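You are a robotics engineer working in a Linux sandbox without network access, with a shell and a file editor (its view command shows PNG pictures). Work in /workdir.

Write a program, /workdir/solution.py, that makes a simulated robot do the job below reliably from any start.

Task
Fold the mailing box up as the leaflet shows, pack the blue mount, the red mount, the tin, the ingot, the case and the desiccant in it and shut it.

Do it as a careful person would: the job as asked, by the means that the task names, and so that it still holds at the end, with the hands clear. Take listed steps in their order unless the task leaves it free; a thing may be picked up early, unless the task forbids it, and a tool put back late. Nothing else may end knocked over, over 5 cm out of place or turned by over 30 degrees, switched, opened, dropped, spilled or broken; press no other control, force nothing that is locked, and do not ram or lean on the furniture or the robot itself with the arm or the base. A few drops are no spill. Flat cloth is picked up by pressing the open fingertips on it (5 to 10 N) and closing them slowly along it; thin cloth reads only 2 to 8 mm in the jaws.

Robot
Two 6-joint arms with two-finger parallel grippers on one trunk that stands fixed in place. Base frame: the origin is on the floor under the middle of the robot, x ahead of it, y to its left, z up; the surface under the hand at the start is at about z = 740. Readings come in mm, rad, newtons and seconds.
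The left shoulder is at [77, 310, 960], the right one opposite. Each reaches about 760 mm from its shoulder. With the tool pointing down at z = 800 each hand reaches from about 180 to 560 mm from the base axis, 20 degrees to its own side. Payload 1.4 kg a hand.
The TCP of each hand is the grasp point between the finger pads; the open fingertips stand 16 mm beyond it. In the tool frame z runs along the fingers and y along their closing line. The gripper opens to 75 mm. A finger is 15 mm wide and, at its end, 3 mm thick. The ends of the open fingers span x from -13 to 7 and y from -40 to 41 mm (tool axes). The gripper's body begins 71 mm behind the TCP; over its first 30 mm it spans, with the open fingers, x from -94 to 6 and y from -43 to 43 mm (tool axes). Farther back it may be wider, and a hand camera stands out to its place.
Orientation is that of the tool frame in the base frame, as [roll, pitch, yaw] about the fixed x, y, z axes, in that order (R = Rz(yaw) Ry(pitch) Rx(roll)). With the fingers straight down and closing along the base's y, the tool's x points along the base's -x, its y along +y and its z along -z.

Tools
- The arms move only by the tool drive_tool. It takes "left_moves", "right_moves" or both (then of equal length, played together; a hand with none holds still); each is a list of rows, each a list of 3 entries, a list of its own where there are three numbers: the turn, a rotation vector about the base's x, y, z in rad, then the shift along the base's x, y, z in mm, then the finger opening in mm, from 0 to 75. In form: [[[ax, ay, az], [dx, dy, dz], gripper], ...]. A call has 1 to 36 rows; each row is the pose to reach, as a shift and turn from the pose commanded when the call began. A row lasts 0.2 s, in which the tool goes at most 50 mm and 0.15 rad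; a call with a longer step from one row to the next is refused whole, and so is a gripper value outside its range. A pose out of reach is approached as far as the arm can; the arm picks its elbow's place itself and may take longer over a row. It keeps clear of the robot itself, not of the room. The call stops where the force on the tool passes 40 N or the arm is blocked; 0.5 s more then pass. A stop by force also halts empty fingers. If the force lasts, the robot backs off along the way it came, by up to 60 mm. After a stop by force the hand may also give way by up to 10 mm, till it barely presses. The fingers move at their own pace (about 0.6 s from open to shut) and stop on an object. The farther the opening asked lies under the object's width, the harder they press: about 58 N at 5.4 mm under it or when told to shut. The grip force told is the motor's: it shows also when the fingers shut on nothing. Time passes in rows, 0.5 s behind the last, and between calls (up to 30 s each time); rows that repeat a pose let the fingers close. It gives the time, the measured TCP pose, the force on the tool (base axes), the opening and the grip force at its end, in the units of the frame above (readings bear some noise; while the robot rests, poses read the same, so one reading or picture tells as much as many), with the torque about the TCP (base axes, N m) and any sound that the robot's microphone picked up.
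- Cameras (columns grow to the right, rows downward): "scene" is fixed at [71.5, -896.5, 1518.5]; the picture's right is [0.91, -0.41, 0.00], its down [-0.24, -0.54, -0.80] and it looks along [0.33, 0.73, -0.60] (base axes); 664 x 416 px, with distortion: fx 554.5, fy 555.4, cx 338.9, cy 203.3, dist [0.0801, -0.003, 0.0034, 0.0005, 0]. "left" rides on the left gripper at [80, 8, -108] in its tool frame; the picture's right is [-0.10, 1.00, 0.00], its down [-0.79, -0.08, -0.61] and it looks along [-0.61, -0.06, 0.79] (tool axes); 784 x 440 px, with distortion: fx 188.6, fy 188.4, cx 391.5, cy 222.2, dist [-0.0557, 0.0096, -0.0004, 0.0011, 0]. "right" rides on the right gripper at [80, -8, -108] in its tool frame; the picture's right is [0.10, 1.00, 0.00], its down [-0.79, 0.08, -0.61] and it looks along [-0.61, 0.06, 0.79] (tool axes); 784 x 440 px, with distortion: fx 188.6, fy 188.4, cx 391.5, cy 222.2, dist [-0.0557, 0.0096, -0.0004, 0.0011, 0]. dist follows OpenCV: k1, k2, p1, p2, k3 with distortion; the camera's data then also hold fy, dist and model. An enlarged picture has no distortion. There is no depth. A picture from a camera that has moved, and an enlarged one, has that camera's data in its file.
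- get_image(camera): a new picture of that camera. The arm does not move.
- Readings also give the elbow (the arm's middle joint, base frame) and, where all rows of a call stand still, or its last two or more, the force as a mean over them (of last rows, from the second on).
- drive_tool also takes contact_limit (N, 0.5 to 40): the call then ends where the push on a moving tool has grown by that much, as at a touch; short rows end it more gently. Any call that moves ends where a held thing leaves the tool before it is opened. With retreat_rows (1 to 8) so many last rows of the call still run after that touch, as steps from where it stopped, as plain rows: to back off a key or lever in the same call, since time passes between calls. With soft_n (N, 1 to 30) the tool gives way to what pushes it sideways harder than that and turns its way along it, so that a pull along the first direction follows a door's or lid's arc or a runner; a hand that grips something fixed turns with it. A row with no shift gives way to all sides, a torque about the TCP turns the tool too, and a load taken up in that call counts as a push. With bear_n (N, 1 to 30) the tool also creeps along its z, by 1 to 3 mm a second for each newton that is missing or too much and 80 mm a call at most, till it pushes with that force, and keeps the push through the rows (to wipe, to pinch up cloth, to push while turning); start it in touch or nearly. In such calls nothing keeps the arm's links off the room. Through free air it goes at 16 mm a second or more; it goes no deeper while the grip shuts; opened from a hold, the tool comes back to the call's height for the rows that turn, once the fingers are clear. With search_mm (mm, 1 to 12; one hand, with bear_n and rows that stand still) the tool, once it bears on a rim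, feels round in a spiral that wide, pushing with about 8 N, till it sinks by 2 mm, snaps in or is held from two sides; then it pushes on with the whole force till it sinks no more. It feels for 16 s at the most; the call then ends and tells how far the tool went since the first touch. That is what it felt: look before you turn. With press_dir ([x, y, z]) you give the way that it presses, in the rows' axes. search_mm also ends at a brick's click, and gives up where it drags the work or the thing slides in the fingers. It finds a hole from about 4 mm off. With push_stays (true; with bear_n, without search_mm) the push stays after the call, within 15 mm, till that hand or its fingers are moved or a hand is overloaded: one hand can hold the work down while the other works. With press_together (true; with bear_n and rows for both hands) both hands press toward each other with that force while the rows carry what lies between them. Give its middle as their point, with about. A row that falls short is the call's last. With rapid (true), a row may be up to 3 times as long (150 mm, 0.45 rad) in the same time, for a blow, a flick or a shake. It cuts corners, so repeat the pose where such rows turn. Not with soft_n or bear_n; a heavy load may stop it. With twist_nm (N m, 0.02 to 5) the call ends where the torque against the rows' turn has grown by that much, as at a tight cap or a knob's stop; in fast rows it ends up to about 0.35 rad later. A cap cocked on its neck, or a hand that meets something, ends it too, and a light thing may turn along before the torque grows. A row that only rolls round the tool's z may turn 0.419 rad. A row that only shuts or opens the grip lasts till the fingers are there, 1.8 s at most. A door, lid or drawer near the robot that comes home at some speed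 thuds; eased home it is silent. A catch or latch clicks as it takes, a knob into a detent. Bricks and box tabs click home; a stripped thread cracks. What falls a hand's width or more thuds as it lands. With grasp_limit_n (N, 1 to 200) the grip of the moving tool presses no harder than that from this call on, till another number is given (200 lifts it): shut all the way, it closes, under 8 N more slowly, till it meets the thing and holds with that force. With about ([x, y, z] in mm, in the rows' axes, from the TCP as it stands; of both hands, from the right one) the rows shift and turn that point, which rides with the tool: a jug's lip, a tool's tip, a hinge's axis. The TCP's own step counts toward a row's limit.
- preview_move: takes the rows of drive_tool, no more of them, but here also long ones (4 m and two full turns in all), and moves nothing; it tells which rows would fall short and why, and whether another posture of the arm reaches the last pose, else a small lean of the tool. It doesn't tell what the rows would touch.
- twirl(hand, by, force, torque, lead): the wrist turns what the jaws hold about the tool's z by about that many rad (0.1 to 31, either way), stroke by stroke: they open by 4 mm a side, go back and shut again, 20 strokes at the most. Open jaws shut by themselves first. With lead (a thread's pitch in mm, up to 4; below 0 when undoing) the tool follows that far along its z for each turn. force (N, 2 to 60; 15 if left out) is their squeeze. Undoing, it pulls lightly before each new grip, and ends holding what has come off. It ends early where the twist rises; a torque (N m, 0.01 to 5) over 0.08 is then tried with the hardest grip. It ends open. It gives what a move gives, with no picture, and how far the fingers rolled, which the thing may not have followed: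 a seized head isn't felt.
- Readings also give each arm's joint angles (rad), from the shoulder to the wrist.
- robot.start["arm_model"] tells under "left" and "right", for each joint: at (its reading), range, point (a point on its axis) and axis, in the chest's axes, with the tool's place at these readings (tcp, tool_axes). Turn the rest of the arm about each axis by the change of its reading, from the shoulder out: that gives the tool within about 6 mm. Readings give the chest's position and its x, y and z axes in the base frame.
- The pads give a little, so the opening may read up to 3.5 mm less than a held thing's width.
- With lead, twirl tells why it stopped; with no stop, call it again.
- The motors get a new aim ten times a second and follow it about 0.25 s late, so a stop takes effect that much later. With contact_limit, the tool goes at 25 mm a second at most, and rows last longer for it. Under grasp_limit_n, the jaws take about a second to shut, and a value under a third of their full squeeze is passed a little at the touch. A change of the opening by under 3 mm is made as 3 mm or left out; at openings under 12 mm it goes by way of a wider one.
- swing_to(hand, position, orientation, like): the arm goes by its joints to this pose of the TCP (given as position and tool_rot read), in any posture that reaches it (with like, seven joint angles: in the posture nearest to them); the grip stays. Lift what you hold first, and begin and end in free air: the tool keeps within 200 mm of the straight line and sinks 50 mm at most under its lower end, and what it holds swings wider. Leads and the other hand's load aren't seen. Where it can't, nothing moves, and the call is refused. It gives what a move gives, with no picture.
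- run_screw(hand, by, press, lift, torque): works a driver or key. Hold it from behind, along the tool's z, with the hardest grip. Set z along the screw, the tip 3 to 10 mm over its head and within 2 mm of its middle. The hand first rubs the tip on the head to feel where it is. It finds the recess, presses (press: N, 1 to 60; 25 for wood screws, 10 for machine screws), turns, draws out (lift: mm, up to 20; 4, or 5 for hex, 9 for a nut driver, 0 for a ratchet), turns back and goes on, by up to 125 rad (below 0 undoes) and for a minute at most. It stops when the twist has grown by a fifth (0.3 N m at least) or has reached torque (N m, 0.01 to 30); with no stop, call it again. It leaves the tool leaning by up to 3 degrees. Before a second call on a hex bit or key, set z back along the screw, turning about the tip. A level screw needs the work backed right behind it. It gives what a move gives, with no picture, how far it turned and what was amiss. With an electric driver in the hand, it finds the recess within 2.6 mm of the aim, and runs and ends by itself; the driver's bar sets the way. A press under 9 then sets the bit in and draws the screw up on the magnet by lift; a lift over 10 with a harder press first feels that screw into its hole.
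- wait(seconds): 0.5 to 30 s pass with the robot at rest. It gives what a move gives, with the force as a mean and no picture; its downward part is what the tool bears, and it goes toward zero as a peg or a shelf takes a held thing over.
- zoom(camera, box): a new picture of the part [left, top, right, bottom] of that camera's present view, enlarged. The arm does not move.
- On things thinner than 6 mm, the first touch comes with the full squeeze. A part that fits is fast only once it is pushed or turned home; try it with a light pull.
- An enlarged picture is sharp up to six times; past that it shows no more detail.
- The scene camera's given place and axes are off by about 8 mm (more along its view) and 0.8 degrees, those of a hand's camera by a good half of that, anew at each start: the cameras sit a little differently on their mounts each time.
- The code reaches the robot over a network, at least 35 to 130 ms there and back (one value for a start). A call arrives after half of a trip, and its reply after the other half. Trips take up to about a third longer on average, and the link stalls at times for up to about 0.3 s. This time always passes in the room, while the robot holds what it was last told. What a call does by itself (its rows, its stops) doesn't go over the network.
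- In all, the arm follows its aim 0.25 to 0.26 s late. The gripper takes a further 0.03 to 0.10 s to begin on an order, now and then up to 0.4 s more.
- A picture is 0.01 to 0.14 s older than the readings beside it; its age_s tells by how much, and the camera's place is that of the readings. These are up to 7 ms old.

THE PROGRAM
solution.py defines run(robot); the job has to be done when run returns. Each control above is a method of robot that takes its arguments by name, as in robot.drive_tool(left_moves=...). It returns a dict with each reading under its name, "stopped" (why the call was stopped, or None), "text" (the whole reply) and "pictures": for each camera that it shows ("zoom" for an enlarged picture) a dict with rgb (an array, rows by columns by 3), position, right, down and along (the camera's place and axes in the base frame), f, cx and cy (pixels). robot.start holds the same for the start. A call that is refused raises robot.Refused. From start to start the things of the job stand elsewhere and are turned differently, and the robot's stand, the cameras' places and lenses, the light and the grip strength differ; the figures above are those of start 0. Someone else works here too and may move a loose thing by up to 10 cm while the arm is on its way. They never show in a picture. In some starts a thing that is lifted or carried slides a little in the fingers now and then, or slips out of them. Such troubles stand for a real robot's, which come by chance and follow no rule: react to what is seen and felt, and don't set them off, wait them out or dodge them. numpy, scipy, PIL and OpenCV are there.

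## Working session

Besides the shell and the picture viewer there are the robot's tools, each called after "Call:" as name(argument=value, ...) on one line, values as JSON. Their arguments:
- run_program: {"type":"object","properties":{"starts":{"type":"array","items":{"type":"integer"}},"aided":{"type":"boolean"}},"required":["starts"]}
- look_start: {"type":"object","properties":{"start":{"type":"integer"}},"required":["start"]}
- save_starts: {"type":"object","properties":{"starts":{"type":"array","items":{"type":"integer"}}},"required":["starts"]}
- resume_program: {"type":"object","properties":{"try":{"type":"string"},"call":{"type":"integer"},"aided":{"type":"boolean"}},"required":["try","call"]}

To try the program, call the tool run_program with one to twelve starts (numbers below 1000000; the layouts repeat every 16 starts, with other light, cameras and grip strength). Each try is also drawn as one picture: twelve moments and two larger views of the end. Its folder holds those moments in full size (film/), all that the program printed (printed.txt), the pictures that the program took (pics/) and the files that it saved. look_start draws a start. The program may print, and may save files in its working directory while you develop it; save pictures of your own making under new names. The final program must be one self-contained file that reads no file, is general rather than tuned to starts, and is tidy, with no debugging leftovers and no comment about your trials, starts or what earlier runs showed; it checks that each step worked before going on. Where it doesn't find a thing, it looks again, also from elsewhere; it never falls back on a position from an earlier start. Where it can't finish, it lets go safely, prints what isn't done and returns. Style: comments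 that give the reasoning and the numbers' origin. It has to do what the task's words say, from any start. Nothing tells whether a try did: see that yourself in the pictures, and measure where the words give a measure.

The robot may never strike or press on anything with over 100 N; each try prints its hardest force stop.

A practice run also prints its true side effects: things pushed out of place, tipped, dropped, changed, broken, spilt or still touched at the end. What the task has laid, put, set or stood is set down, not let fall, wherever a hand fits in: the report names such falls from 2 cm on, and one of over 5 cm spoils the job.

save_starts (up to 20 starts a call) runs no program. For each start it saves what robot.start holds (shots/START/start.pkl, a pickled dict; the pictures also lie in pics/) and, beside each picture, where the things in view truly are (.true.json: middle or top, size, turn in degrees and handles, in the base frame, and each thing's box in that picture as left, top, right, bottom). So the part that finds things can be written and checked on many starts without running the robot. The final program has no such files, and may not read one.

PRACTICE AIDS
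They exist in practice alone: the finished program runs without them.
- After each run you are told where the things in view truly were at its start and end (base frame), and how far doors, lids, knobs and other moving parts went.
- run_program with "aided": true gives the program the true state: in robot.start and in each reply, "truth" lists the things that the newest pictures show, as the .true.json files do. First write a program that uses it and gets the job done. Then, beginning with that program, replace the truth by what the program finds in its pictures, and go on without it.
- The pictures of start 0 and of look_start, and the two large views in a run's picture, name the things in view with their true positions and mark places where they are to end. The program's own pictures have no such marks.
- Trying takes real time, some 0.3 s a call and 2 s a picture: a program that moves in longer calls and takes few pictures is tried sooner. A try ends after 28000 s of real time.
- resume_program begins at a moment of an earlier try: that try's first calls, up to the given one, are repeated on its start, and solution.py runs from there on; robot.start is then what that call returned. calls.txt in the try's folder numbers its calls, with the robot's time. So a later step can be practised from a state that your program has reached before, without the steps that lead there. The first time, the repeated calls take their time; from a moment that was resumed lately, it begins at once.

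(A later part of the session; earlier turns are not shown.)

Call:
run_program(starts=[1,6,8,14], aided=true)

```text
start 1: the program ran to its end; ended at 98 s after 61 calls; force stops 0; side effects: none; picture: runs/061_start1/film.png
truly, at the start (base frame, mm): mailing box middle [362.0, 145.0, 741.0], turned 48.0 degrees; blue mount middle [217.0, -164.0, 749.0], turned -102.0 degrees; mailing box inside top [361.0, 147.0, 743.0], turned 48.0 degrees; red mount middle [294.0, -301.0, 749.0], turned 141.0 degrees; tin middle [303.0, -103.0, 750.0], turned -49.0 degrees; ingot middle [486.0, -218.0, 748.0], turned 88.0 degrees; case middle [384.0, -219.0, 749.0], turned -167.0 degrees; desiccant middle [413.0, -160.0, 751.0], turned -86.0 degrees; mailing box left side middle [282.0, 55.0, 741.0], turned to 0.0 degrees (shut 90.0, open 0.0); mailing box left back ear middle [200.0, 128.0, 741.0], turned to 0.0 degrees (shut 90.0, open 0.0); mailing box left front ear middle [366.0, -19.0, 741.0], turned to -0.0 degrees (shut 90.0, open 0.0); mailing box back wall middle [279.0, 219.0, 741.0], turned to -0.0 degrees (shut 90.0, open 0.0); mailing box front wall middle [445.0, 72.0, 741.0], turned to -0.0 degrees (shut 90.0, open 0.0); mailing box wall top middle [465.0, 54.0, 741.0], turned to -0.0 degrees (shut 90.0, open 0.0); mailing box inner wall middle [485.0, 36.0, 741.0], turned to -0.0 degrees (shut 90.0, open 0.0); mailing box left lid wing middle [124.0, 208.0, 741.0], turned to 0.0 degrees (shut 90.0, open 0.0)
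truly, at the end (base frame, mm): mailing box middle [362.0, 145.0, 741.0], turned 48.0 degrees; blue mount middle [217.0, -164.0, 749.0], turned -102.0 degrees; mailing box inside top [361.0, 147.0, 743.0], turned 48.0 degrees; red mount middle [294.0, -301.0, 749.0], turned 141.0 degrees; tin middle [303.0, -103.0, 750.0], turned -49.0 degrees; ingot middle [486.0, -218.0, 748.0], turned 88.0 degrees; case middle [384.0, -219.0, 749.0], turned -167.0 degrees; desiccant middle [413.0, -160.0, 751.0], turned -86.0 degrees; mailing box right lid wing middle [271.0, 374.0, 741.0], turned to 0.0 degrees (shut 90.0, open 0.0); mailing box right back ear middle [359.0, 309.0, 741.0], turned to 0.0 degrees (shut 90.0, open 0.0); mailing box left front ear middle [366.0, -19.0, 741.0], turned to -0.0 degrees (shut 90.0, open 0.0); mailing box lid middle [200.0, 289.0, 741.0], turned to -0.0 degrees (shut 90.0, open 0.0); mailing box lid flap middle [125.0, 356.0, 741.0], turned to 0.0 degrees (shut 90.0, open 0.0); mailing box back wall middle [279.0, 219.0, 741.0], turned to -0.0 degrees (shut 90.0, open 0.0); mailing box right side middle [442.0, 236.0, 741.0], turned to 0.0 degrees (shut 90.0, open 0.0); mailing box left side middle [282.0, 55.0, 741.0], turned to 0.0 degrees (shut 90.0, open 0.0)
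truly, parts that move: mailing box left side turns from 90 (shut) to 0 (open) degrees: 0 at the start, 0 to 0 on the way, 0 at the end; mailing box left back ear turns from 90 (shut) to 0 (open) degrees: 0 at the start, 0 to 0 on the way, 0 at the end; mailing box left front ear turns from 90 (shut) to 0 (open) degrees: -0 at the start, -0 to -0 on the way, -0 at the end; mailing box back wall turns from 90 (shut) to 0 (open) degrees: -0 at the start, -0 to -0 on the way, -0 at the end; mailing box front wall turns from 90 (shut) to 0 (open) degrees: -0 at the start, -0 to -0 on the way, -0 at the end; mailing box wall top turns from 90 (shut) to 0 (open) degrees: -0 at the start, -0 to -0 on the way, -0 at the end; mailing box inner wall turns from 90 (shut) to 0 (open) degrees: -0 at the start, -0 to -0 on the way, -0 at the end; mailing box left lid wing turns from 90 (shut) to 0 (open) degrees: 0 at the start, 0 to 0 on the way, 0 at the end

start 6: the program ran to its end; ended at 95 s after 61 calls; force stops 0; side effects: none; picture: runs/061_start6/film.png
truly, at the start (base frame, mm): mailing box middle [342.0, 243.0, 741.0], turned -33.0 degrees; blue mount middle [241.0, -19.0, 749.0], turned -110.0 degrees; mailing box inside top [342.0, 244.0, 743.0], turned -33.0 degrees; red mount middle [312.0, -42.0, 749.0], turned 84.0 degrees; tin middle [237.0, -99.0, 750.0], turned 5.0 degrees; ingot middle [394.0, 32.0, 748.0], turned 66.0 degrees; case middle [579.0, -141.0, 749.0], turned 2.0 degrees; desiccant middle [353.0, -104.0, 751.0], turned 85.0 degrees; mailing box front wall middle [281.0, 150.0, 741.0], turned to -0.0 degrees (shut 90.0, open 0.0); mailing box wall top middle [266.0, 127.0, 741.0], turned to -0.0 degrees (shut 90.0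, open 0.0); mailing box right side middle [443.0, 177.0, 741.0], turned to 0.0 degrees (shut 90.0, open 0.0); mailing box inner wall middle [252.0, 104.0, 741.0], turned to -0.0 degrees (shut 90.0, open 0.0); mailing box left side middle [240.0, 308.0, 741.0], turned to -0.0 degrees (shut 90.0, open 0.0); mailing box right front ear middle [382.0, 83.0, 741.0], turned to 0.0 degrees (shut 90.0, open 0.0); mailing box back wall middle [402.0, 335.0, 741.0], turned to 0.0 degrees (shut 90.0, open 0.0); mailing box left front ear middle [179.0, 214.0, 741.0], turned to -0.0 degrees (shut 90.0, open 0.0)
truly, at the end (base frame, mm): mailing box middle [342.0, 243.0, 741.0], turned -33.0 degrees; blue mount middle [241.0, -19.0, 749.0], turned -110.0 degrees; mailing box inside top [342.0, 244.0, 743.0], turned -33.0 degrees; red mount middle [312.0, -42.0, 749.0], turned 84.0 degrees; tin middle [237.0, -99.0, 750.0], turned 5.0 degrees; ingot middle [394.0, 32.0, 748.0], turned 66.0 degrees; case middle [579.0, -141.0, 749.0], turned 2.0 degrees; desiccant middle [353.0, -104.0, 751.0], turned 85.0 degrees; mailing box left lid wing middle [368.0, 487.0, 741.0], turned to 0.0 degrees (shut 90.0, open 0.0); mailing box left back ear middle [300.0, 401.0, 742.0], turned to 0.0 degrees (shut 90.0, open 0.0); mailing box lid middle [459.0, 424.0, 741.0], turned to 0.0 degrees (shut 90.0, open 0.0); mailing box back wall middle [402.0, 335.0, 741.0], turned to 0.0 degrees (shut 90.0, open 0.0); mailing box left side middle [240.0, 308.0, 741.0], turned to -0.0 degrees (shut 90.0, open 0.0); mailing box lid flap middle [514.0, 509.0, 741.0], turned to -0.0 degrees (shut 90.0, open 0.0); mailing box right lid wing middle [554.0, 367.0, 741.0], turned to 0.0 degrees (shut 90.0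, open 0.0); mailing box right back ear middle [503.0, 270.0, 741.0], turned to 0.0 degrees (shut 90.0, open 0.0)
truly, parts that move: mailing box front wall turns from 90 (shut) to 0 (open) degrees: -0 at the start, -0 to -0 on the way, -0 at the end; mailing box wall top turns from 90 (shut) to 0 (open) degrees: -0 at the start, -0 to -0 on the way, -0 at the end; mailing box right side turns from 90 (shut) to 0 (open) degrees: 0 at the start, 0 to 0 on the way, 0 at the end; mailing box inner wall turns from 90 (shut) to 0 (open) degrees: -0 at the start, -0 to -0 on the way, -0 at the end; mailing box left side turns from 90 (shut) to 0 (open) degrees: -0 at the start, -0 to -0 on the way, -0 at the end; mailing box right front ear turns from 90 (shut) to 0 (open) degrees: 0 at the start, 0 to 0 on the way, 0 at the end; mailing box back wall turns from 90 (shut) to 0 (open) degrees: 0 at the start, 0 to 0 on the way, 0 at the end; mailing box left front ear turns from 90 (shut) to 0 (open) degrees: -0 at the start, -0 to -0 on the way, -0 at the end

start 8: the program ran to its end; ended at 119 s after 78 calls; force stops 0; side effects: none; picture: runs/061_start8/film.png
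truly, at the start (base frame, mm): mailing box middle [442.0, 260.0, 741.0], turned 6.0 degrees; blue mount middle [461.0, -214.0, 749.0], turned -122.0 degrees; mailing box inside top [442.0, 261.0, 743.0], turned 6.0 degrees; red mount middle [297.0, -22.0, 749.0], turned 44.0 degrees; tin middle [362.0, -301.0, 750.0], turned 99.0 degrees; ingot middle [477.0, 10.0, 748.0], turned -9.0 degrees; case middle [476.0, -122.0, 749.0], turned 105.0 degrees; desiccant middle [613.0, -97.0, 751.0], turned -170.0 degrees; mailing box left front ear middle [334.0, 135.0, 741.0], turned to -0.0 degrees (shut 90.0, open 0.0); mailing box wall top middle [456.0, 122.0, 741.0], turned to -0.0 degrees (shut 90.0, open 0.0); mailing box front wall middle [453.0, 149.0, 741.0], turned to -0.0 degrees (shut 90.0, open 0.0); mailing box inner wall middle [459.0, 95.0, 741.0], turned to 0.0 degrees (shut 90.0, open 0.0); mailing box left side middle [322.0, 247.0, 741.0], turned to 0.0 degrees (shut 90.0, open 0.0); mailing box left back ear middle [311.0, 357.0, 741.0], turned to 0.0 degrees (shut 90.0, open 0.0); mailing box right front ear middle [573.0, 160.0, 741.0], turned to -0.0 degrees (shut 90.0, open 0.0); mailing box back wall middle [431.0, 370.0, 741.0], turned to -0.0 degrees (shut 90.0, open 0.0)
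truly, at the end (base frame, mm): mailing box middle [442.0, 260.0, 741.0], turned 6.0 degrees; blue mount middle [461.0, -214.0, 749.0], turned -122.0 degrees; mailing box inside top [442.0, 261.0, 743.0], turned 6.0 degrees; red mount middle [337.0, -156.0, 749.0], turned 13.0 degrees; tin middle [362.0, -301.0, 750.0], turned 99.0 degrees; ingot middle [477.0, 10.0, 748.0], turned -9.0 degrees; case middle [476.0, -122.0, 749.0], turned 105.0 degrees; desiccant middle [613.0, -97.0, 751.0], turned -170.0 degrees; mailing box left lid wing middle [310.0, 467.0, 741.0], turned to 0.0 degrees (shut 90.0, open 0.0); mailing box lid middle [420.0, 475.0, 741.0], turned to 0.0 degrees (shut 90.0, open 0.0); mailing box left back ear middle [311.0, 357.0, 741.0], turned to 0.0 degrees (shut 90.0, open 0.0); mailing box back wall middle [431.0, 370.0, 741.0], turned to -0.0 degrees (shut 90.0, open 0.0); mailing box lid flap middle [410.0, 575.0, 741.0], turned to 0.0 degrees (shut 90.0, open 0.0); mailing box right lid wing middle [530.0, 489.0, 741.0], turned to 0.0 degrees (shut 90.0, open 0.0); mailing box inner wall middle [459.0, 95.0, 741.0], turned to 0.0 degrees (shut 90.0, open 0.0); mailing box left side middle [322.0, 247.0, 741.0], turned to 0.0 degrees (shut 90.0, open 0.0)
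truly, parts that move: mailing box left front ear turns from 90 (shut) to 0 (open) degrees: -0 at the start, -0 to -0 on the way, -0 at the end; mailing box wall top turns from 90 (shut) to 0 (open) degrees: -0 at the start, -0 to -0 on the way, -0 at the end; mailing box front wall turns from 90 (shut) to 0 (open) degrees: -0 at the start, -0 to -0 on the way, -0 at the end; mailing box inner wall turns from 90 (shut) to 0 (open) degrees: 0 at the start, 0 to 0 on the way, 0 at the end; mailing box left side turns from 90 (shut) to 0 (open) degrees: 0 at the start, 0 to 0 on the way, 0 at the end; mailing box left back ear turns from 90 (shut) to 0 (open) degrees: 0 at the start, 0 to 0 on the way, 0 at the end; mailing box right front ear turns from 90 (shut) to 0 (open) degrees: -0 at the start, -0 to -0 on the way, -0 at the end; mailing box back wall turns from 90 (shut) to 0 (open) degrees: -0 at the start, -0 to -0 on the way, -0 at the end

start 14: the program ran to its end; ended at 104 s after 65 calls; force stops 0; side effects: none; picture: runs/061_start14/film.png
truly, at the start (base frame, mm): mailing box middle [496.0, 235.0, 741.0], turned -31.0 degrees; blue mount middle [510.0, -25.0, 749.0], turned -134.0 degrees; mailing box inside top [496.0, 236.0, 743.0], turned -31.0 degrees; red mount middle [560.0, -333.0, 749.0], turned 117.0 degrees; tin middle [453.0, -270.0, 750.0], turned -53.0 degrees; ingot middle [656.0, -184.0, 748.0], turned 14.0 degrees; case middle [621.0, -110.0, 749.0], turned 127.0 degrees; desiccant middle [366.0, -188.0, 751.0], turned 14.0 degrees; mailing box left front ear middle [335.0, 199.0, 741.0], turned to -0.0 degrees (shut 90.0, open 0.0); mailing box inner wall middle [412.0, 93.0, 741.0], turned to 0.0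 degrees (shut 90.0, open 0.0); mailing box wall top middle [425.0, 116.0, 741.0], turned to -0.0 degrees (shut 90.0, open 0.0); mailing box front wall middle [439.0, 139.0, 741.0], turned to -0.0 degrees (shut 90.0, open 0.0); mailing box left side middle [392.0, 296.0, 741.0], turned to 0.0 degrees (shut 90.0, open 0.0); mailing box right front ear middle [542.0, 77.0, 741.0], turned to -0.0 degrees (shut 90.0, open 0.0); mailing box right side middle [600.0, 173.0, 741.0], turned to 0.0 degrees (shut 90.0, open 0.0); mailing box left back ear middle [448.0, 391.0, 741.0], turned to 0.0 degrees (shut 90.0, open 0.0)
truly, at the end (base frame, mm): mailing box middle [496.0, 235.0, 741.0], turned -31.0 degrees; blue mount middle [510.0, -25.0, 749.0], turned -134.0 degrees; mailing box inside top [496.0, 236.0, 743.0], turned -31.0 degrees; red mount middle [560.0, -333.0, 749.0], turned 117.0 degrees; tin middle [453.0, -270.0, 750.0], turned -53.0 degrees; ingot middle [656.0, -184.0, 748.0], turned 14.0 degrees; case middle [621.0, -110.0, 749.0], turned 127.0 degrees; desiccant middle [366.0, -188.0, 751.0], turned 14.0 degrees; mailing box inner wall middle [412.0, 93.0, 741.0], turned to 0.0 degrees (shut 90.0, open 0.0); mailing box right front ear middle [542.0, 77.0, 741.0], turned to -0.0 degrees (shut 90.0, open 0.0); mailing box wall top middle [425.0, 116.0, 741.0], turned to -0.0 degrees (shut 90.0, open 0.0); mailing box left back ear middle [448.0, 391.0, 741.0], turned to 0.0 degrees (shut 90.0, open 0.0); mailing box front wall middle [439.0, 139.0, 741.0], turned to -0.0 degrees (shut 90.0, open 0.0); mailing box left side middle [392.0, 296.0, 741.0], turned to 0.0 degrees (shut 90.0, open 0.0); mailing box left lid wing middle [512.0, 480.0, 741.0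], turned to 0.0 degrees (shut 90.0, open 0.0); mailing box right side middle [600.0, 173.0, 741.0], turned to 0.0 degrees (shut 90.0, open 0.0)
truly, parts that move: mailing box left front ear turns from 90 (shut) to 0 (open) degrees: -0 at the start, -0 to -0 on the way, -0 at the end; mailing box inner wall turns from 90 (shut) to 0 (open) degrees: 0 at the start, 0 to 0 on the way, 0 at the end; mailing box wall top turns from 90 (shut) to 0 (open) degrees: -0 at the start, -0 to -0 on the way, -0 at the end; mailing box front wall turns from 90 (shut) to 0 (open) degrees: -0 at the start, -0 to -0 on the way, -0 at the end; mailing box left side turns from 90 (shut) to 0 (open) degrees: 0 at the start, 0 to 0 on the way, 0 at the end; mailing box right front ear turns from 90 (shut) to 0 (open) degrees: -0 at the start, -0 to -0 on the way, -0 at the end; mailing box right side turns from 90 (shut) to 0 (open) degrees: 0 at the start, 0 to 0 on the way, 0 at the end; mailing box left back ear turns from 90 (shut) to 0 (open) degrees: 0 at the start, 0 to 0 on the way, 0 at the end
```

```bash
cd /workdir; for r in runs/061_*; do echo == $r; grep -v '\]     ' $r/log.txt | cut -c1-260; done
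```

```text
== runs/061_start1
[0 0s] STEP gauge cpu 0
[26 43s] FIT left [3.5 2.2 1.9 2.3 3.1 1.1 1.8 2.  3.9 4.3 3.7 6.1] [  0.    0.2   0.6  -1.7  -1.1  -2.5   0.    0.    0.4   1.    0.1  -1.2  -0.   -0.    0.   -1.   -0.1   0.4   0.3  -3.6  -3.6 -11.1] [365.9 143.1  48.2]
[49 79s] FIT right [4.5 2.2 3.4 4.9 2.5 4.2 3.4 1.8 2.1 2.8 2.9] [-0.6 -0.1 -0.2  3.3 -1.1  0.4  0.   0.1  0.4  0.7 -0.1 -1.  -0.  14.4 -0.5 -5.7  0.1  0.  -0.  -1.6  3.3  8.7] [365.9 143.1  48.2]
[49 79s] ROOM 145.0 571.0 -208.0 0
[51 82s] LOOK look:842<gauge True [367.  144.4  48.3] moved [1.1 1.4 0.1] err [ 5.  -0.6  0.3] ev [201. 201.] {} 0.0s
[51 82s] STEP clear_way cpu 5
[60 98s] FAILED Failed("a pose is out of the right arm's reach") run:77 clear_way:1163 g:53 survey:1016 view:820 swing:330
== runs/061_start14
[0 0s] STEP gauge cpu 0
[26 41s] FIT left [5.5 2.5 1.  3.5 2.9 1.3 1.3 3.  2.  2.9 3.8 2.9] [-0.   0.   0.3  0.1  1.  -1.   0.  -0.   0.7  0.7 -0.4 -1.3  0.   0.  -0.  -4.4 -0.4  0.1  0.1  3.6 -1.   4.4] [495.  235.2 -30.5]
[49 75s] FIT right [3.2 2.7 1.4 1.8 1.4 1.4 1.5 3.7 0.9 2.9 1.5] [ 0.3  0.5 -0.5 -1.5  0.6 -2.1  0.   0.1  0.4  0.5 -0.3 -0.9  0.  -4.8  5.7  0.7  0.2 -0.2 -0.1 -2.1 -1.4 -0.7] [495.  235.2 -30.5]
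[49 75s] ROOM 292.0 763.0 -208.0 0
[51 79s] LOOK look:842<gauge True [494.5 238.2 -30.3] moved [-0.4  3.   0.2] err [-1.5  3.2  0.7] ev [198. 198.] {} 0.0s
[51 79s] STEP clear_way cpu 5
[64 100s] SURVEY ('blue', array([1., 2.])) ('red ', array([3., 4.])) ('tin', array([3., 4.])) ('ingo', array([3., 4.]), -2) ('case', array([0., 3.]), 1) ('desi', array([3., 3.]))
[64 100s] FAILED Failed("a pose is out of the right arm's reach") run:77 clear_way:1177 g:53 transfer:1098 swing:330
== runs/061_start6
[0 0s] STEP gauge cpu 0
[26 42s] FIT left [5.3 4.9 2.2 2.7 3.9 3.7 2.5 5.8 4.7 1.4 2.2 3.1] [-0.  -0.2 -0.1 -0.2 -0.2  1.7  0.   0.1  0.6  0.6 -0.2 -0.6  0.  -0.   0.  -1.8 -0.3  0.  -0.2 -1.9  3.6  2.4] [340.1 239.4 -33.2]
[49 77s] FIT right [2.4 1.1 1.4 2.1 2.1 4.4 2.  1.5 2.2 1.3] [ -0.8   0.2  -0.4  -4.4  -2.4   5.    0.1   0.1   0.4   0.6  -0.3  -1.1  -0.  -20.3  -5.7   2.2   0.3   0.   -0.1   2.   -0.7  -1.5] [340.1 239.4 -33.2]
[49 77s] ROOM 193.0 598.0 -190.0 0
[51 79s] LOOK look:842<gauge True [341.3 240.8 -33.3] moved [ 1.2  1.3 -0.1] err [-0.7 -2.2 -0.3] ev [234. 234.] {} 0.0s
[51 79s] STEP clear_way cpu 5
[60 94s] FAILED Failed("a pose is out of the right arm's reach") run:77 clear_way:1163 g:53 survey:1016 view:820 swing:330
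== runs/061_start8
[0 0s] STEP gauge cpu 0
[26 42s] FIT left [4.4 2.2 1.9 4.8 5.1 4.1 2.8 4.5 3.8 2.1 4.8 3.8] [-0.  -0.6  0.7  3.7  1.1  1.4  0.  -0.   0.6  1.  -0.  -0.6  0.   0.  -0.  -5.8  0.2 -0.  -0.4 -0.6  2.8  5. ] [425.8 259.    5.8]
[49 79s] FIT right [4.9 3.  1.6 1.5 1.8 2.1 3.3 1.9 3.6 2.2 0.6] [  0.    0.4  -0.2  -1.8   0.3  -1.    0.    0.    0.4   0.7  -0.1  -1.2  -0.  -25.7   4.9  -0.3   0.3   0.5   0.1   2.6   1.9  -1.3] [425.8 259.    5.8]
[49 79s] ROOM 226.0 616.0 -208.0 0
[51 81s] LOOK look:842<gauge True [426.8 260.    6.3] moved [1.  1.  0.5] err [-15.2   0.    0.3] ev [208. 208.] {} 0.0s
[51 81s] STEP clear_way cpu 5
[64 100s] SURVEY ('blue', array([-16.,   3.])) ('red ', array([-16.,   2.])) ('tin', array([-16.,   4.])) ('ingo', array([-16.,   1.]), 1) ('case', array([-16.,   2.]), -1) ('desi', array([-17.,   3.]))
[67 106s] SPY True [('red ', array([-15.,   3.]))]
[77 118s] TRANSFER red mount True [ 319. -153.  740.]
[77 118s] FAILED Failed("a pose is out of the right arm's reach") run:77 clear_way:1177 g:53 transfer:1098 swing:330
```

```bash
cd /workdir && ls && wc -l src/*.py dev/*.py && cat src/a_core.py
```

```text
dev
old
pics
runs
shots
solution.py
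src
start0
tmp
   349 src/a_core.py
   142 src/b_box.py
   153 src/c_sight.py
   132 src/d_things.py
   189 src/e_job.py
   204 src/f_carry.py
    26 src/g_fold.py
     3 src/z_run.py
    28 dev/box.py
     3 dev/build.py
    35 dev/c7.py
    12 dev/cam.py
     4 dev/cfg.py
    14 dev/draw.py
    80 dev/exp.py
    35 dev/flat.py
    35 dev/kin.py
  1212 dev/main.py
    10 dev/mont.py
    60 dev/plan.py
   105 dev/prim.py
    67 dev/rig.py
   118 dev/steps.py
  3016 total
import itertools

import cv2
import numpy as np
from scipy.spatial.transform import Rotation

# Units: mm, N and degrees; only joint angles and rotation vectors are in rad. Poses are 4 x 4.
X, Y, Z = np.eye(3)
TABLE = 740.0
TIP = np.array([-1.0, 0.0, 16.0])  # middle of the fingertips, in the tool frame


class Failed(Exception):
    """A step did not do what it should."""


# ---------------------------------------------------------------- geometry

def sin(degrees):
    return np.sin(np.radians(degrees))


def cos(degrees):
    return np.cos(np.radians(degrees))


def unit(v):
    return v / np.linalg.norm(v, axis=-1, keepdims=True)


def spin(vector):
    """The matrix of a rotation vector."""
    return cv2.Rodrigues(np.asarray(vector, float))[0]


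def spin_of(R):
    return Rotation.from_matrix(R).as_rotvec()


def turn(axis, degrees):
    return spin(np.radians(degrees) * np.asarray(axis, float))


def rigid(R=None, p=(0, 0, 0)):
    M = np.eye(4)
    if R is not None:
        M[:3, :3] = R
    M[:3, 3] = p
    return M


def shift(x, y, z):
    return rigid(None, (x, y, z))


def about(point, R):
    return rigid(R, point - R @ point)


def inv(M):
    return rigid(M[:3, :3].T, -M[:3, :3].T @ M[:3, 3])


def apply(M, points):
    return np.asarray(points, float) @ M[:3, :3].T + M[:3, 3]


def nudge(six):
    """A small pose change from three turns (degrees) and three shifts."""
    return rigid(spin(np.radians(six[:3])), six[3:6])


def nudge_of(M):
    return np.r_[np.degrees(spin_of(M[:3, :3])), M[:3, 3]]


def on_table(x, y, yaw=0.0):
    return rigid(turn(Z, yaw), (x, y, TABLE))


def heading(v):
    return np.degrees(np.arctan2(v[1], v[0]))


def wrap(degrees, period=360):
    return (degrees + period / 2) % period - period / 2


def pointing(along, x_axis):
    """The tool's orientation from the direction of its fingers and of its x axis."""
    return np.column_stack([x_axis, np.cross(along, x_axis), along])


def upright(camera_side, lean=0.0, lean_side=0.0):
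    """Fingers down and the camera toward one heading, then the wrist leant toward another."""
    down = pointing(-Z, np.array([cos(camera_side), sin(camera_side), 0]))
    return turn([-sin(lean_side), cos(lean_side), 0], lean) @ down


def put(R, place, point=TIP):
    """The tool pose that has this orientation and brings a point of the tool to a place."""
    return rigid(R, np.asarray(place, float) - R @ point)


def finger(offset):
    """The tip of the finger that stands this far along the closing line."""
    return TIP + offset * Y


def between(A, B, t, point=TIP):
    R = spin(t * spin_of(B[:3, :3] @ A[:3, :3].T)) @ A[:3, :3]
    return put(R, (1 - t) * apply(A, point) + t * apply(B, point), point)


def gap(A, B):
    """How far two poses lie apart, in mm and in rad."""
    return np.linalg.norm(B[:3, 3] - A[:3, 3]), np.linalg.norm(spin_of(B[:3, :3] @ A[:3, :3].T))


# ---------------------------------------------------------------- the arms

JOINTS = [0, 1, 3, 4, 5, 6]  # the third of the seven listed joints does not move
# Joint stiffness in N m/rad, from how far the tool trails its command under a known force.
STIFFNESS = np.array([80.0, 80.0, 80.0, 10.0, 10.0, 10.0])
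# Mean and spread of `Arm.errors` on this make of arm, measured with the hand cameras.
USUAL_ERRORS = np.r_[np.zeros(6), 0.04, 0.07, 0.45, 0.75, 0, -1.2, np.zeros(10)]
ERROR_SPREAD = np.r_[0.7, 1, 1, 2, 2, 2, 0.05, 0.08, 0.15, 0.25, 0.3, 0.5, 0.1, [5] * 3, [0.4] * 3, [5] * 3]
PLAY = np.radians(0.12)  # the first joint trails its reading by this much


def camera_pose(picture):
    axes = np.array([picture['right'], picture['down'], picture['along']]).T
    return rigid(Rotation.from_matrix(axes).as_matrix(), picture['position'])


class Arm:
    """One arm: its kinematics, its errors and the command that it was last given.

    The readings lie some degrees off the truth. `errors` holds what explains that: the offsets
    of the six joints, the sag of four of them per N m, and small shifts of the arm's base and
    of its camera. All poses that go in or out are true ones.
    """

    def __init__(self, name, start):
        model = start['arm_model'][name]
        chest = rigid(None, (0, 0, round(start['chest position'][2])))
        self.name = name
        self.zero = np.array(model['at'])[JOINTS]
        self.low, self.high = np.array(model['range'])[JOINTS].T
        self.points = apply(chest, model['point'])[JOINTS]
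        self.axes = unit(np.array(model['axis'])[JOINTS])
        self.tool = chest @ rigid(Rotation.from_matrix(np.array(model['tool_axes']).T).as_matrix(),
                                  model['tcp'])
        self.errors = USUAL_ERRORS.copy()
        self.joints = self.zero
        self.opening = start[name + '_opening']  # the opening last asked for
        self.read(start)
        self.mount = inv(self.reading) @ camera_pose(start['pictures'][name])
        self.give_in()

    def read(self, reply):
        R = Rotation.from_euler('xyz', reply[self.name + '_tool_rot']).as_matrix()
        self.reading = rigid(R, reply[self.name + '_position'])
        joints = np.array(reply[self.name + '_joint angles'])[JOINTS]
        joints[0] = np.clip(self.joints[0], joints[0] - PLAY, joints[0] + PLAY)
        self.joints = joints
        self.width = reply[self.name + '_opening']

    def give_in(self):
        """After a stop the command lies where the tool is."""
        self.command, self.aim, self.bias = self.reading, self.joints, np.zeros(6)

    def chain(self, q):
        """The tool pose that these joint angles give, with each joint's point and axis."""
        M, points, axes = np.eye(4), [], []
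        for point, axis, angle in zip(self.points, self.axes, q - self.zero):
            points.append(apply(M, point))
            axes.append(M[:3, :3] @ axis)
            M = M @ about(point, spin(axis * angle))
        return M @ self.tool, np.array(points), np.array(axes)

    def bend(self, q, errors):
        """What the true joint angles have over their readings."""
        M, points, axes = self.chain(q)
        # Rough masses in kg of upper arm, forearm, wrist and hand, and the joints that bear each.
        loads = ((1.5, points[1:3].mean(0), 2), (1.0, points[2:4].mean(0), 3),
                 (0.4, points[4], 4), (0.9, apply(M, (-44, 0, -100)), 6))
        torque = np.zeros(6)
        for mass, place, n in loads:
            torque[:n] -= 9.81e-3 * mass * (np.cross(axes[:n], place - points[:n]))[:, 2]
        return np.radians(errors[:6] + np.r_[0, errors[6:10], 0] * torque)

    def pose(self, q=None, errors=None):
        """The true pose of the tool at these readings, by default the present ones."""
        q = self.joints if q is None else q
        errors = self.errors if errors is None else errors
        base = rigid(None, self.points[1])
        return base @ nudge(errors[10:16]) @ inv(base) @ self.chain(q + self.bend(q, errors))[0]

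    def eye(self, q=None, errors=None):
        errors = self.errors if errors is None else errors
        return self.pose(q, errors) @ self.mount @ nudge(errors[16:])

    def solve(self, goal, q=None):
        """The readings that bring the tool to a true pose, and by how many mm they miss it.

        At a joint's end the fingertips' place goes before the tool's direction: a turn of 1 rad
        counts as 100 mm.
        """
        if q is None:  # elbow up, facing the goal
            facing = -np.radians(heading(goal[:3, 3] - self.points[0]))
            roll = np.radians(wrap(heading(goal[:3, 0]) - 180)) + facing
            q = np.array([facing, 0.8, 1.3, 1.0, 1.57, roll])
        low, high = self.low + 0.015, self.high - 0.015
        q = np.clip(q, low, high)
        base = rigid(None, self.points[1])
        goal = base @ inv(nudge(self.errors[10:16])) @ inv(base) @ goal
        bend, step = self.bend(q, self.errors), np.zeros(6)
        for _ in range(40):
            if np.abs(step).max() > 0.02:
                bend = self.bend(q, self.errors)
            M, points, axes = self.chain(q + bend)
            tip = apply(M, TIP)
            miss = np.r_[apply(goal, TIP) - tip, 100 * spin_of(goal[:3, :3] @ M[:3, :3].T)]
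            J = np.vstack([np.cross(axes, tip - points).T, 100 * axes.T])
            pull = J.T @ miss
            J[:, ((q <= low) & (pull < 0)) | ((q >= high) & (pull > 0))] = 0
            step = np.linalg.solve(J.T @ J + 20 * np.eye(6), J.T @ miss)
            if np.abs(step).max() < 2e-4:
                break
            q = np.clip(q + step * min(1, 0.4 / np.abs(step).max()), low, high)
        return q, np.linalg.norm(miss)

    def spring(self, q, force, point):
        """How far the joints' commands have to lie beyond q to push with this force."""
        M, points, axes = self.chain(q)
        return np.cross(axes, apply(M, point) - points) @ force / 1000 / STIFFNESS

    def margin(self, q):
        return np.degrees(min((q - self.low).min(), (self.high - q).min()))


class Rig:
    """The robot, moved by true poses. Those of `move` are given in the frame `self.frame`."""

    def __init__(self, robot):
        self.robot = robot
        self.left, self.right = Arm('left', robot.start), Arm('right', robot.start)
        self.frame = np.eye(4)
        self.heard = ''

    def call(self, name, **arguments):
        reply = getattr(self.robot, name)(**arguments)
        if 'left_position' in reply:
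            self.left.read(reply)
            self.right.read(reply)
        self.heard += ''.join(line for line in reply['text'].splitlines() if 'heard' in line)
        return reply

    def wait(self, seconds):
        self.call('wait', seconds=seconds)

    def play(self, arm, rows, **options):
        """Drives through rows of (joint aim, joint bias, opening)."""
        for first in range(0, len(rows), 36):
            moves, start = [], arm.command
            for arm.aim, arm.bias, arm.opening in rows[first:first + 36]:
                arm.command = arm.chain(np.clip(arm.aim + arm.bias, arm.low + 0.01, arm.high - 0.01))[0]
                moves.append([spin_of(arm.command[:3, :3] @ start[:3, :3].T).tolist(),
                              (arm.command[:3, 3] - start[:3, 3]).tolist(),
                              float(np.clip(arm.opening, 0, 75))])
            reply = self.call('drive_tool', **{arm.name + '_moves': moves}, **options)
            if reply['stopped'] or 'hand out of reach' in reply['text']:
                arm.give_in()
                raise Failed(f'the {arm.name} hand stopped: {reply["stopped"] or "out of reach"}')

    @staticmethod
    def rows(arm, knots, mm, rad):
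        """Cuts the way between knots of (aim, bias, opening) into rows of at most mm and rad."""
        rows = []
        for a, b in zip(knots, knots[1:]):
            far, angle = gap(arm.chain(a[0] + a[1])[0], arm.chain(b[0] + b[1])[0])
            n = int(max(far / mm, angle / rad)) + 1
            rows += [[u + (v - u) * (i + 1) / n for u, v in zip(a, b)] for i in range(n)]
        return rows

    def move(self, arm, poses, opening=None, push=None, point=TIP, mm=35, rad=0.12, rest=0,
             **options):
        """Leads the fingertips along straight lines through one pose or several.

        The joints are soft, so a force is made by commanding beyond the pose: `push` is that
        force at `point`. It and `opening` are one for all poses or a list with one for each.
        """
        poses = poses if isinstance(poses, list) else [poses]
        pushes = push if isinstance(push, list) else [push] * len(poses)
        openings = opening if isinstance(opening, list) else [opening] * len(poses)
        at_once = opening is not None and not isinstance(opening, list)
        knots = [(arm.aim, arm.bias, opening if at_once else arm.opening)]
        here = arm.pose(arm.aim)
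        for pose, force, width in zip(poses, pushes, openings):
            goal, (q, bias, was) = self.frame @ pose, knots[-1]
            far, angle = gap(here, goal)
            n = int(max(far / mm, angle / rad)) + 1
            force = np.zeros(3) if force is None else self.frame[:3, :3] @ np.array(force, float)
            for t in np.arange(1, n + 1) / n:
                q, miss = arm.solve(between(here, goal, t, point), q)
                if miss > 20:
                    raise Failed(f'a pose is out of the {arm.name} arm\'s reach')
                knots.append((q, (1 - t) * bias + t * arm.spring(q, force, point),
                              was if width is None else was + t * (width - was)))
            here = goal
        rows = self.rows(arm, knots, min(1.2 * mm, 46), min(1.2 * rad, 0.14))
        self.play(arm, rows + rows[-1:] * rest, **options)

    def steer(self, arm, pose, times=1):
        """Brings the tool to a pose against an unknown load: what it lacks is added to the command."""
        for _ in range(times):
            q = arm.solve(self.frame @ pose, arm.aim)[0]
            bias = arm.bias + arm.aim - arm.joints
            self.play(arm, self.rows(arm, [(arm.aim, arm.bias, arm.opening), (q, bias, arm.opening)],
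                                     6, 0.05))

    def grip(self, arm, opening, rest=2, **options):
        self.play(arm, [(arm.aim, arm.bias, opening)] * (1 + rest), **options)

    def swing(self, arm, goal, opening=None):
        """Goes through free air to a pose of the base frame, by the joints, so that none wraps."""
        q, miss = arm.solve(goal)
        if miss > 20:
            raise Failed(f'a pose is out of the {arm.name} arm\'s reach')
        opening = arm.opening if opening is None else opening
        start, knots = arm.aim, [(arm.aim, arm.bias, opening)]
        floor = min(apply(arm.pose(start), TIP)[2], apply(goal, TIP)[2])
        n = int(np.abs(q - start).max() / 0.1) + 1
        for t in np.arange(1, n + 1) / n:
            way = start + t * (q - start)
            pose = arm.pose(way)
            dip = floor - apply(pose, TIP)[2]
            if dip > 2:
                way = arm.solve(shift(0, 0, dip) @ pose, way)[0]
            knots.append((way, np.zeros(6), opening))
        self.play(arm, self.rows(arm, knots, 44, 0.135))

    def where(self, arm):
        """The true pose of the tool in `self.frame`."""
        return inv(self.frame) @ arm.pose()

    def tip(self, arm, point=TIP):
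        return apply(self.where(arm), point)
```

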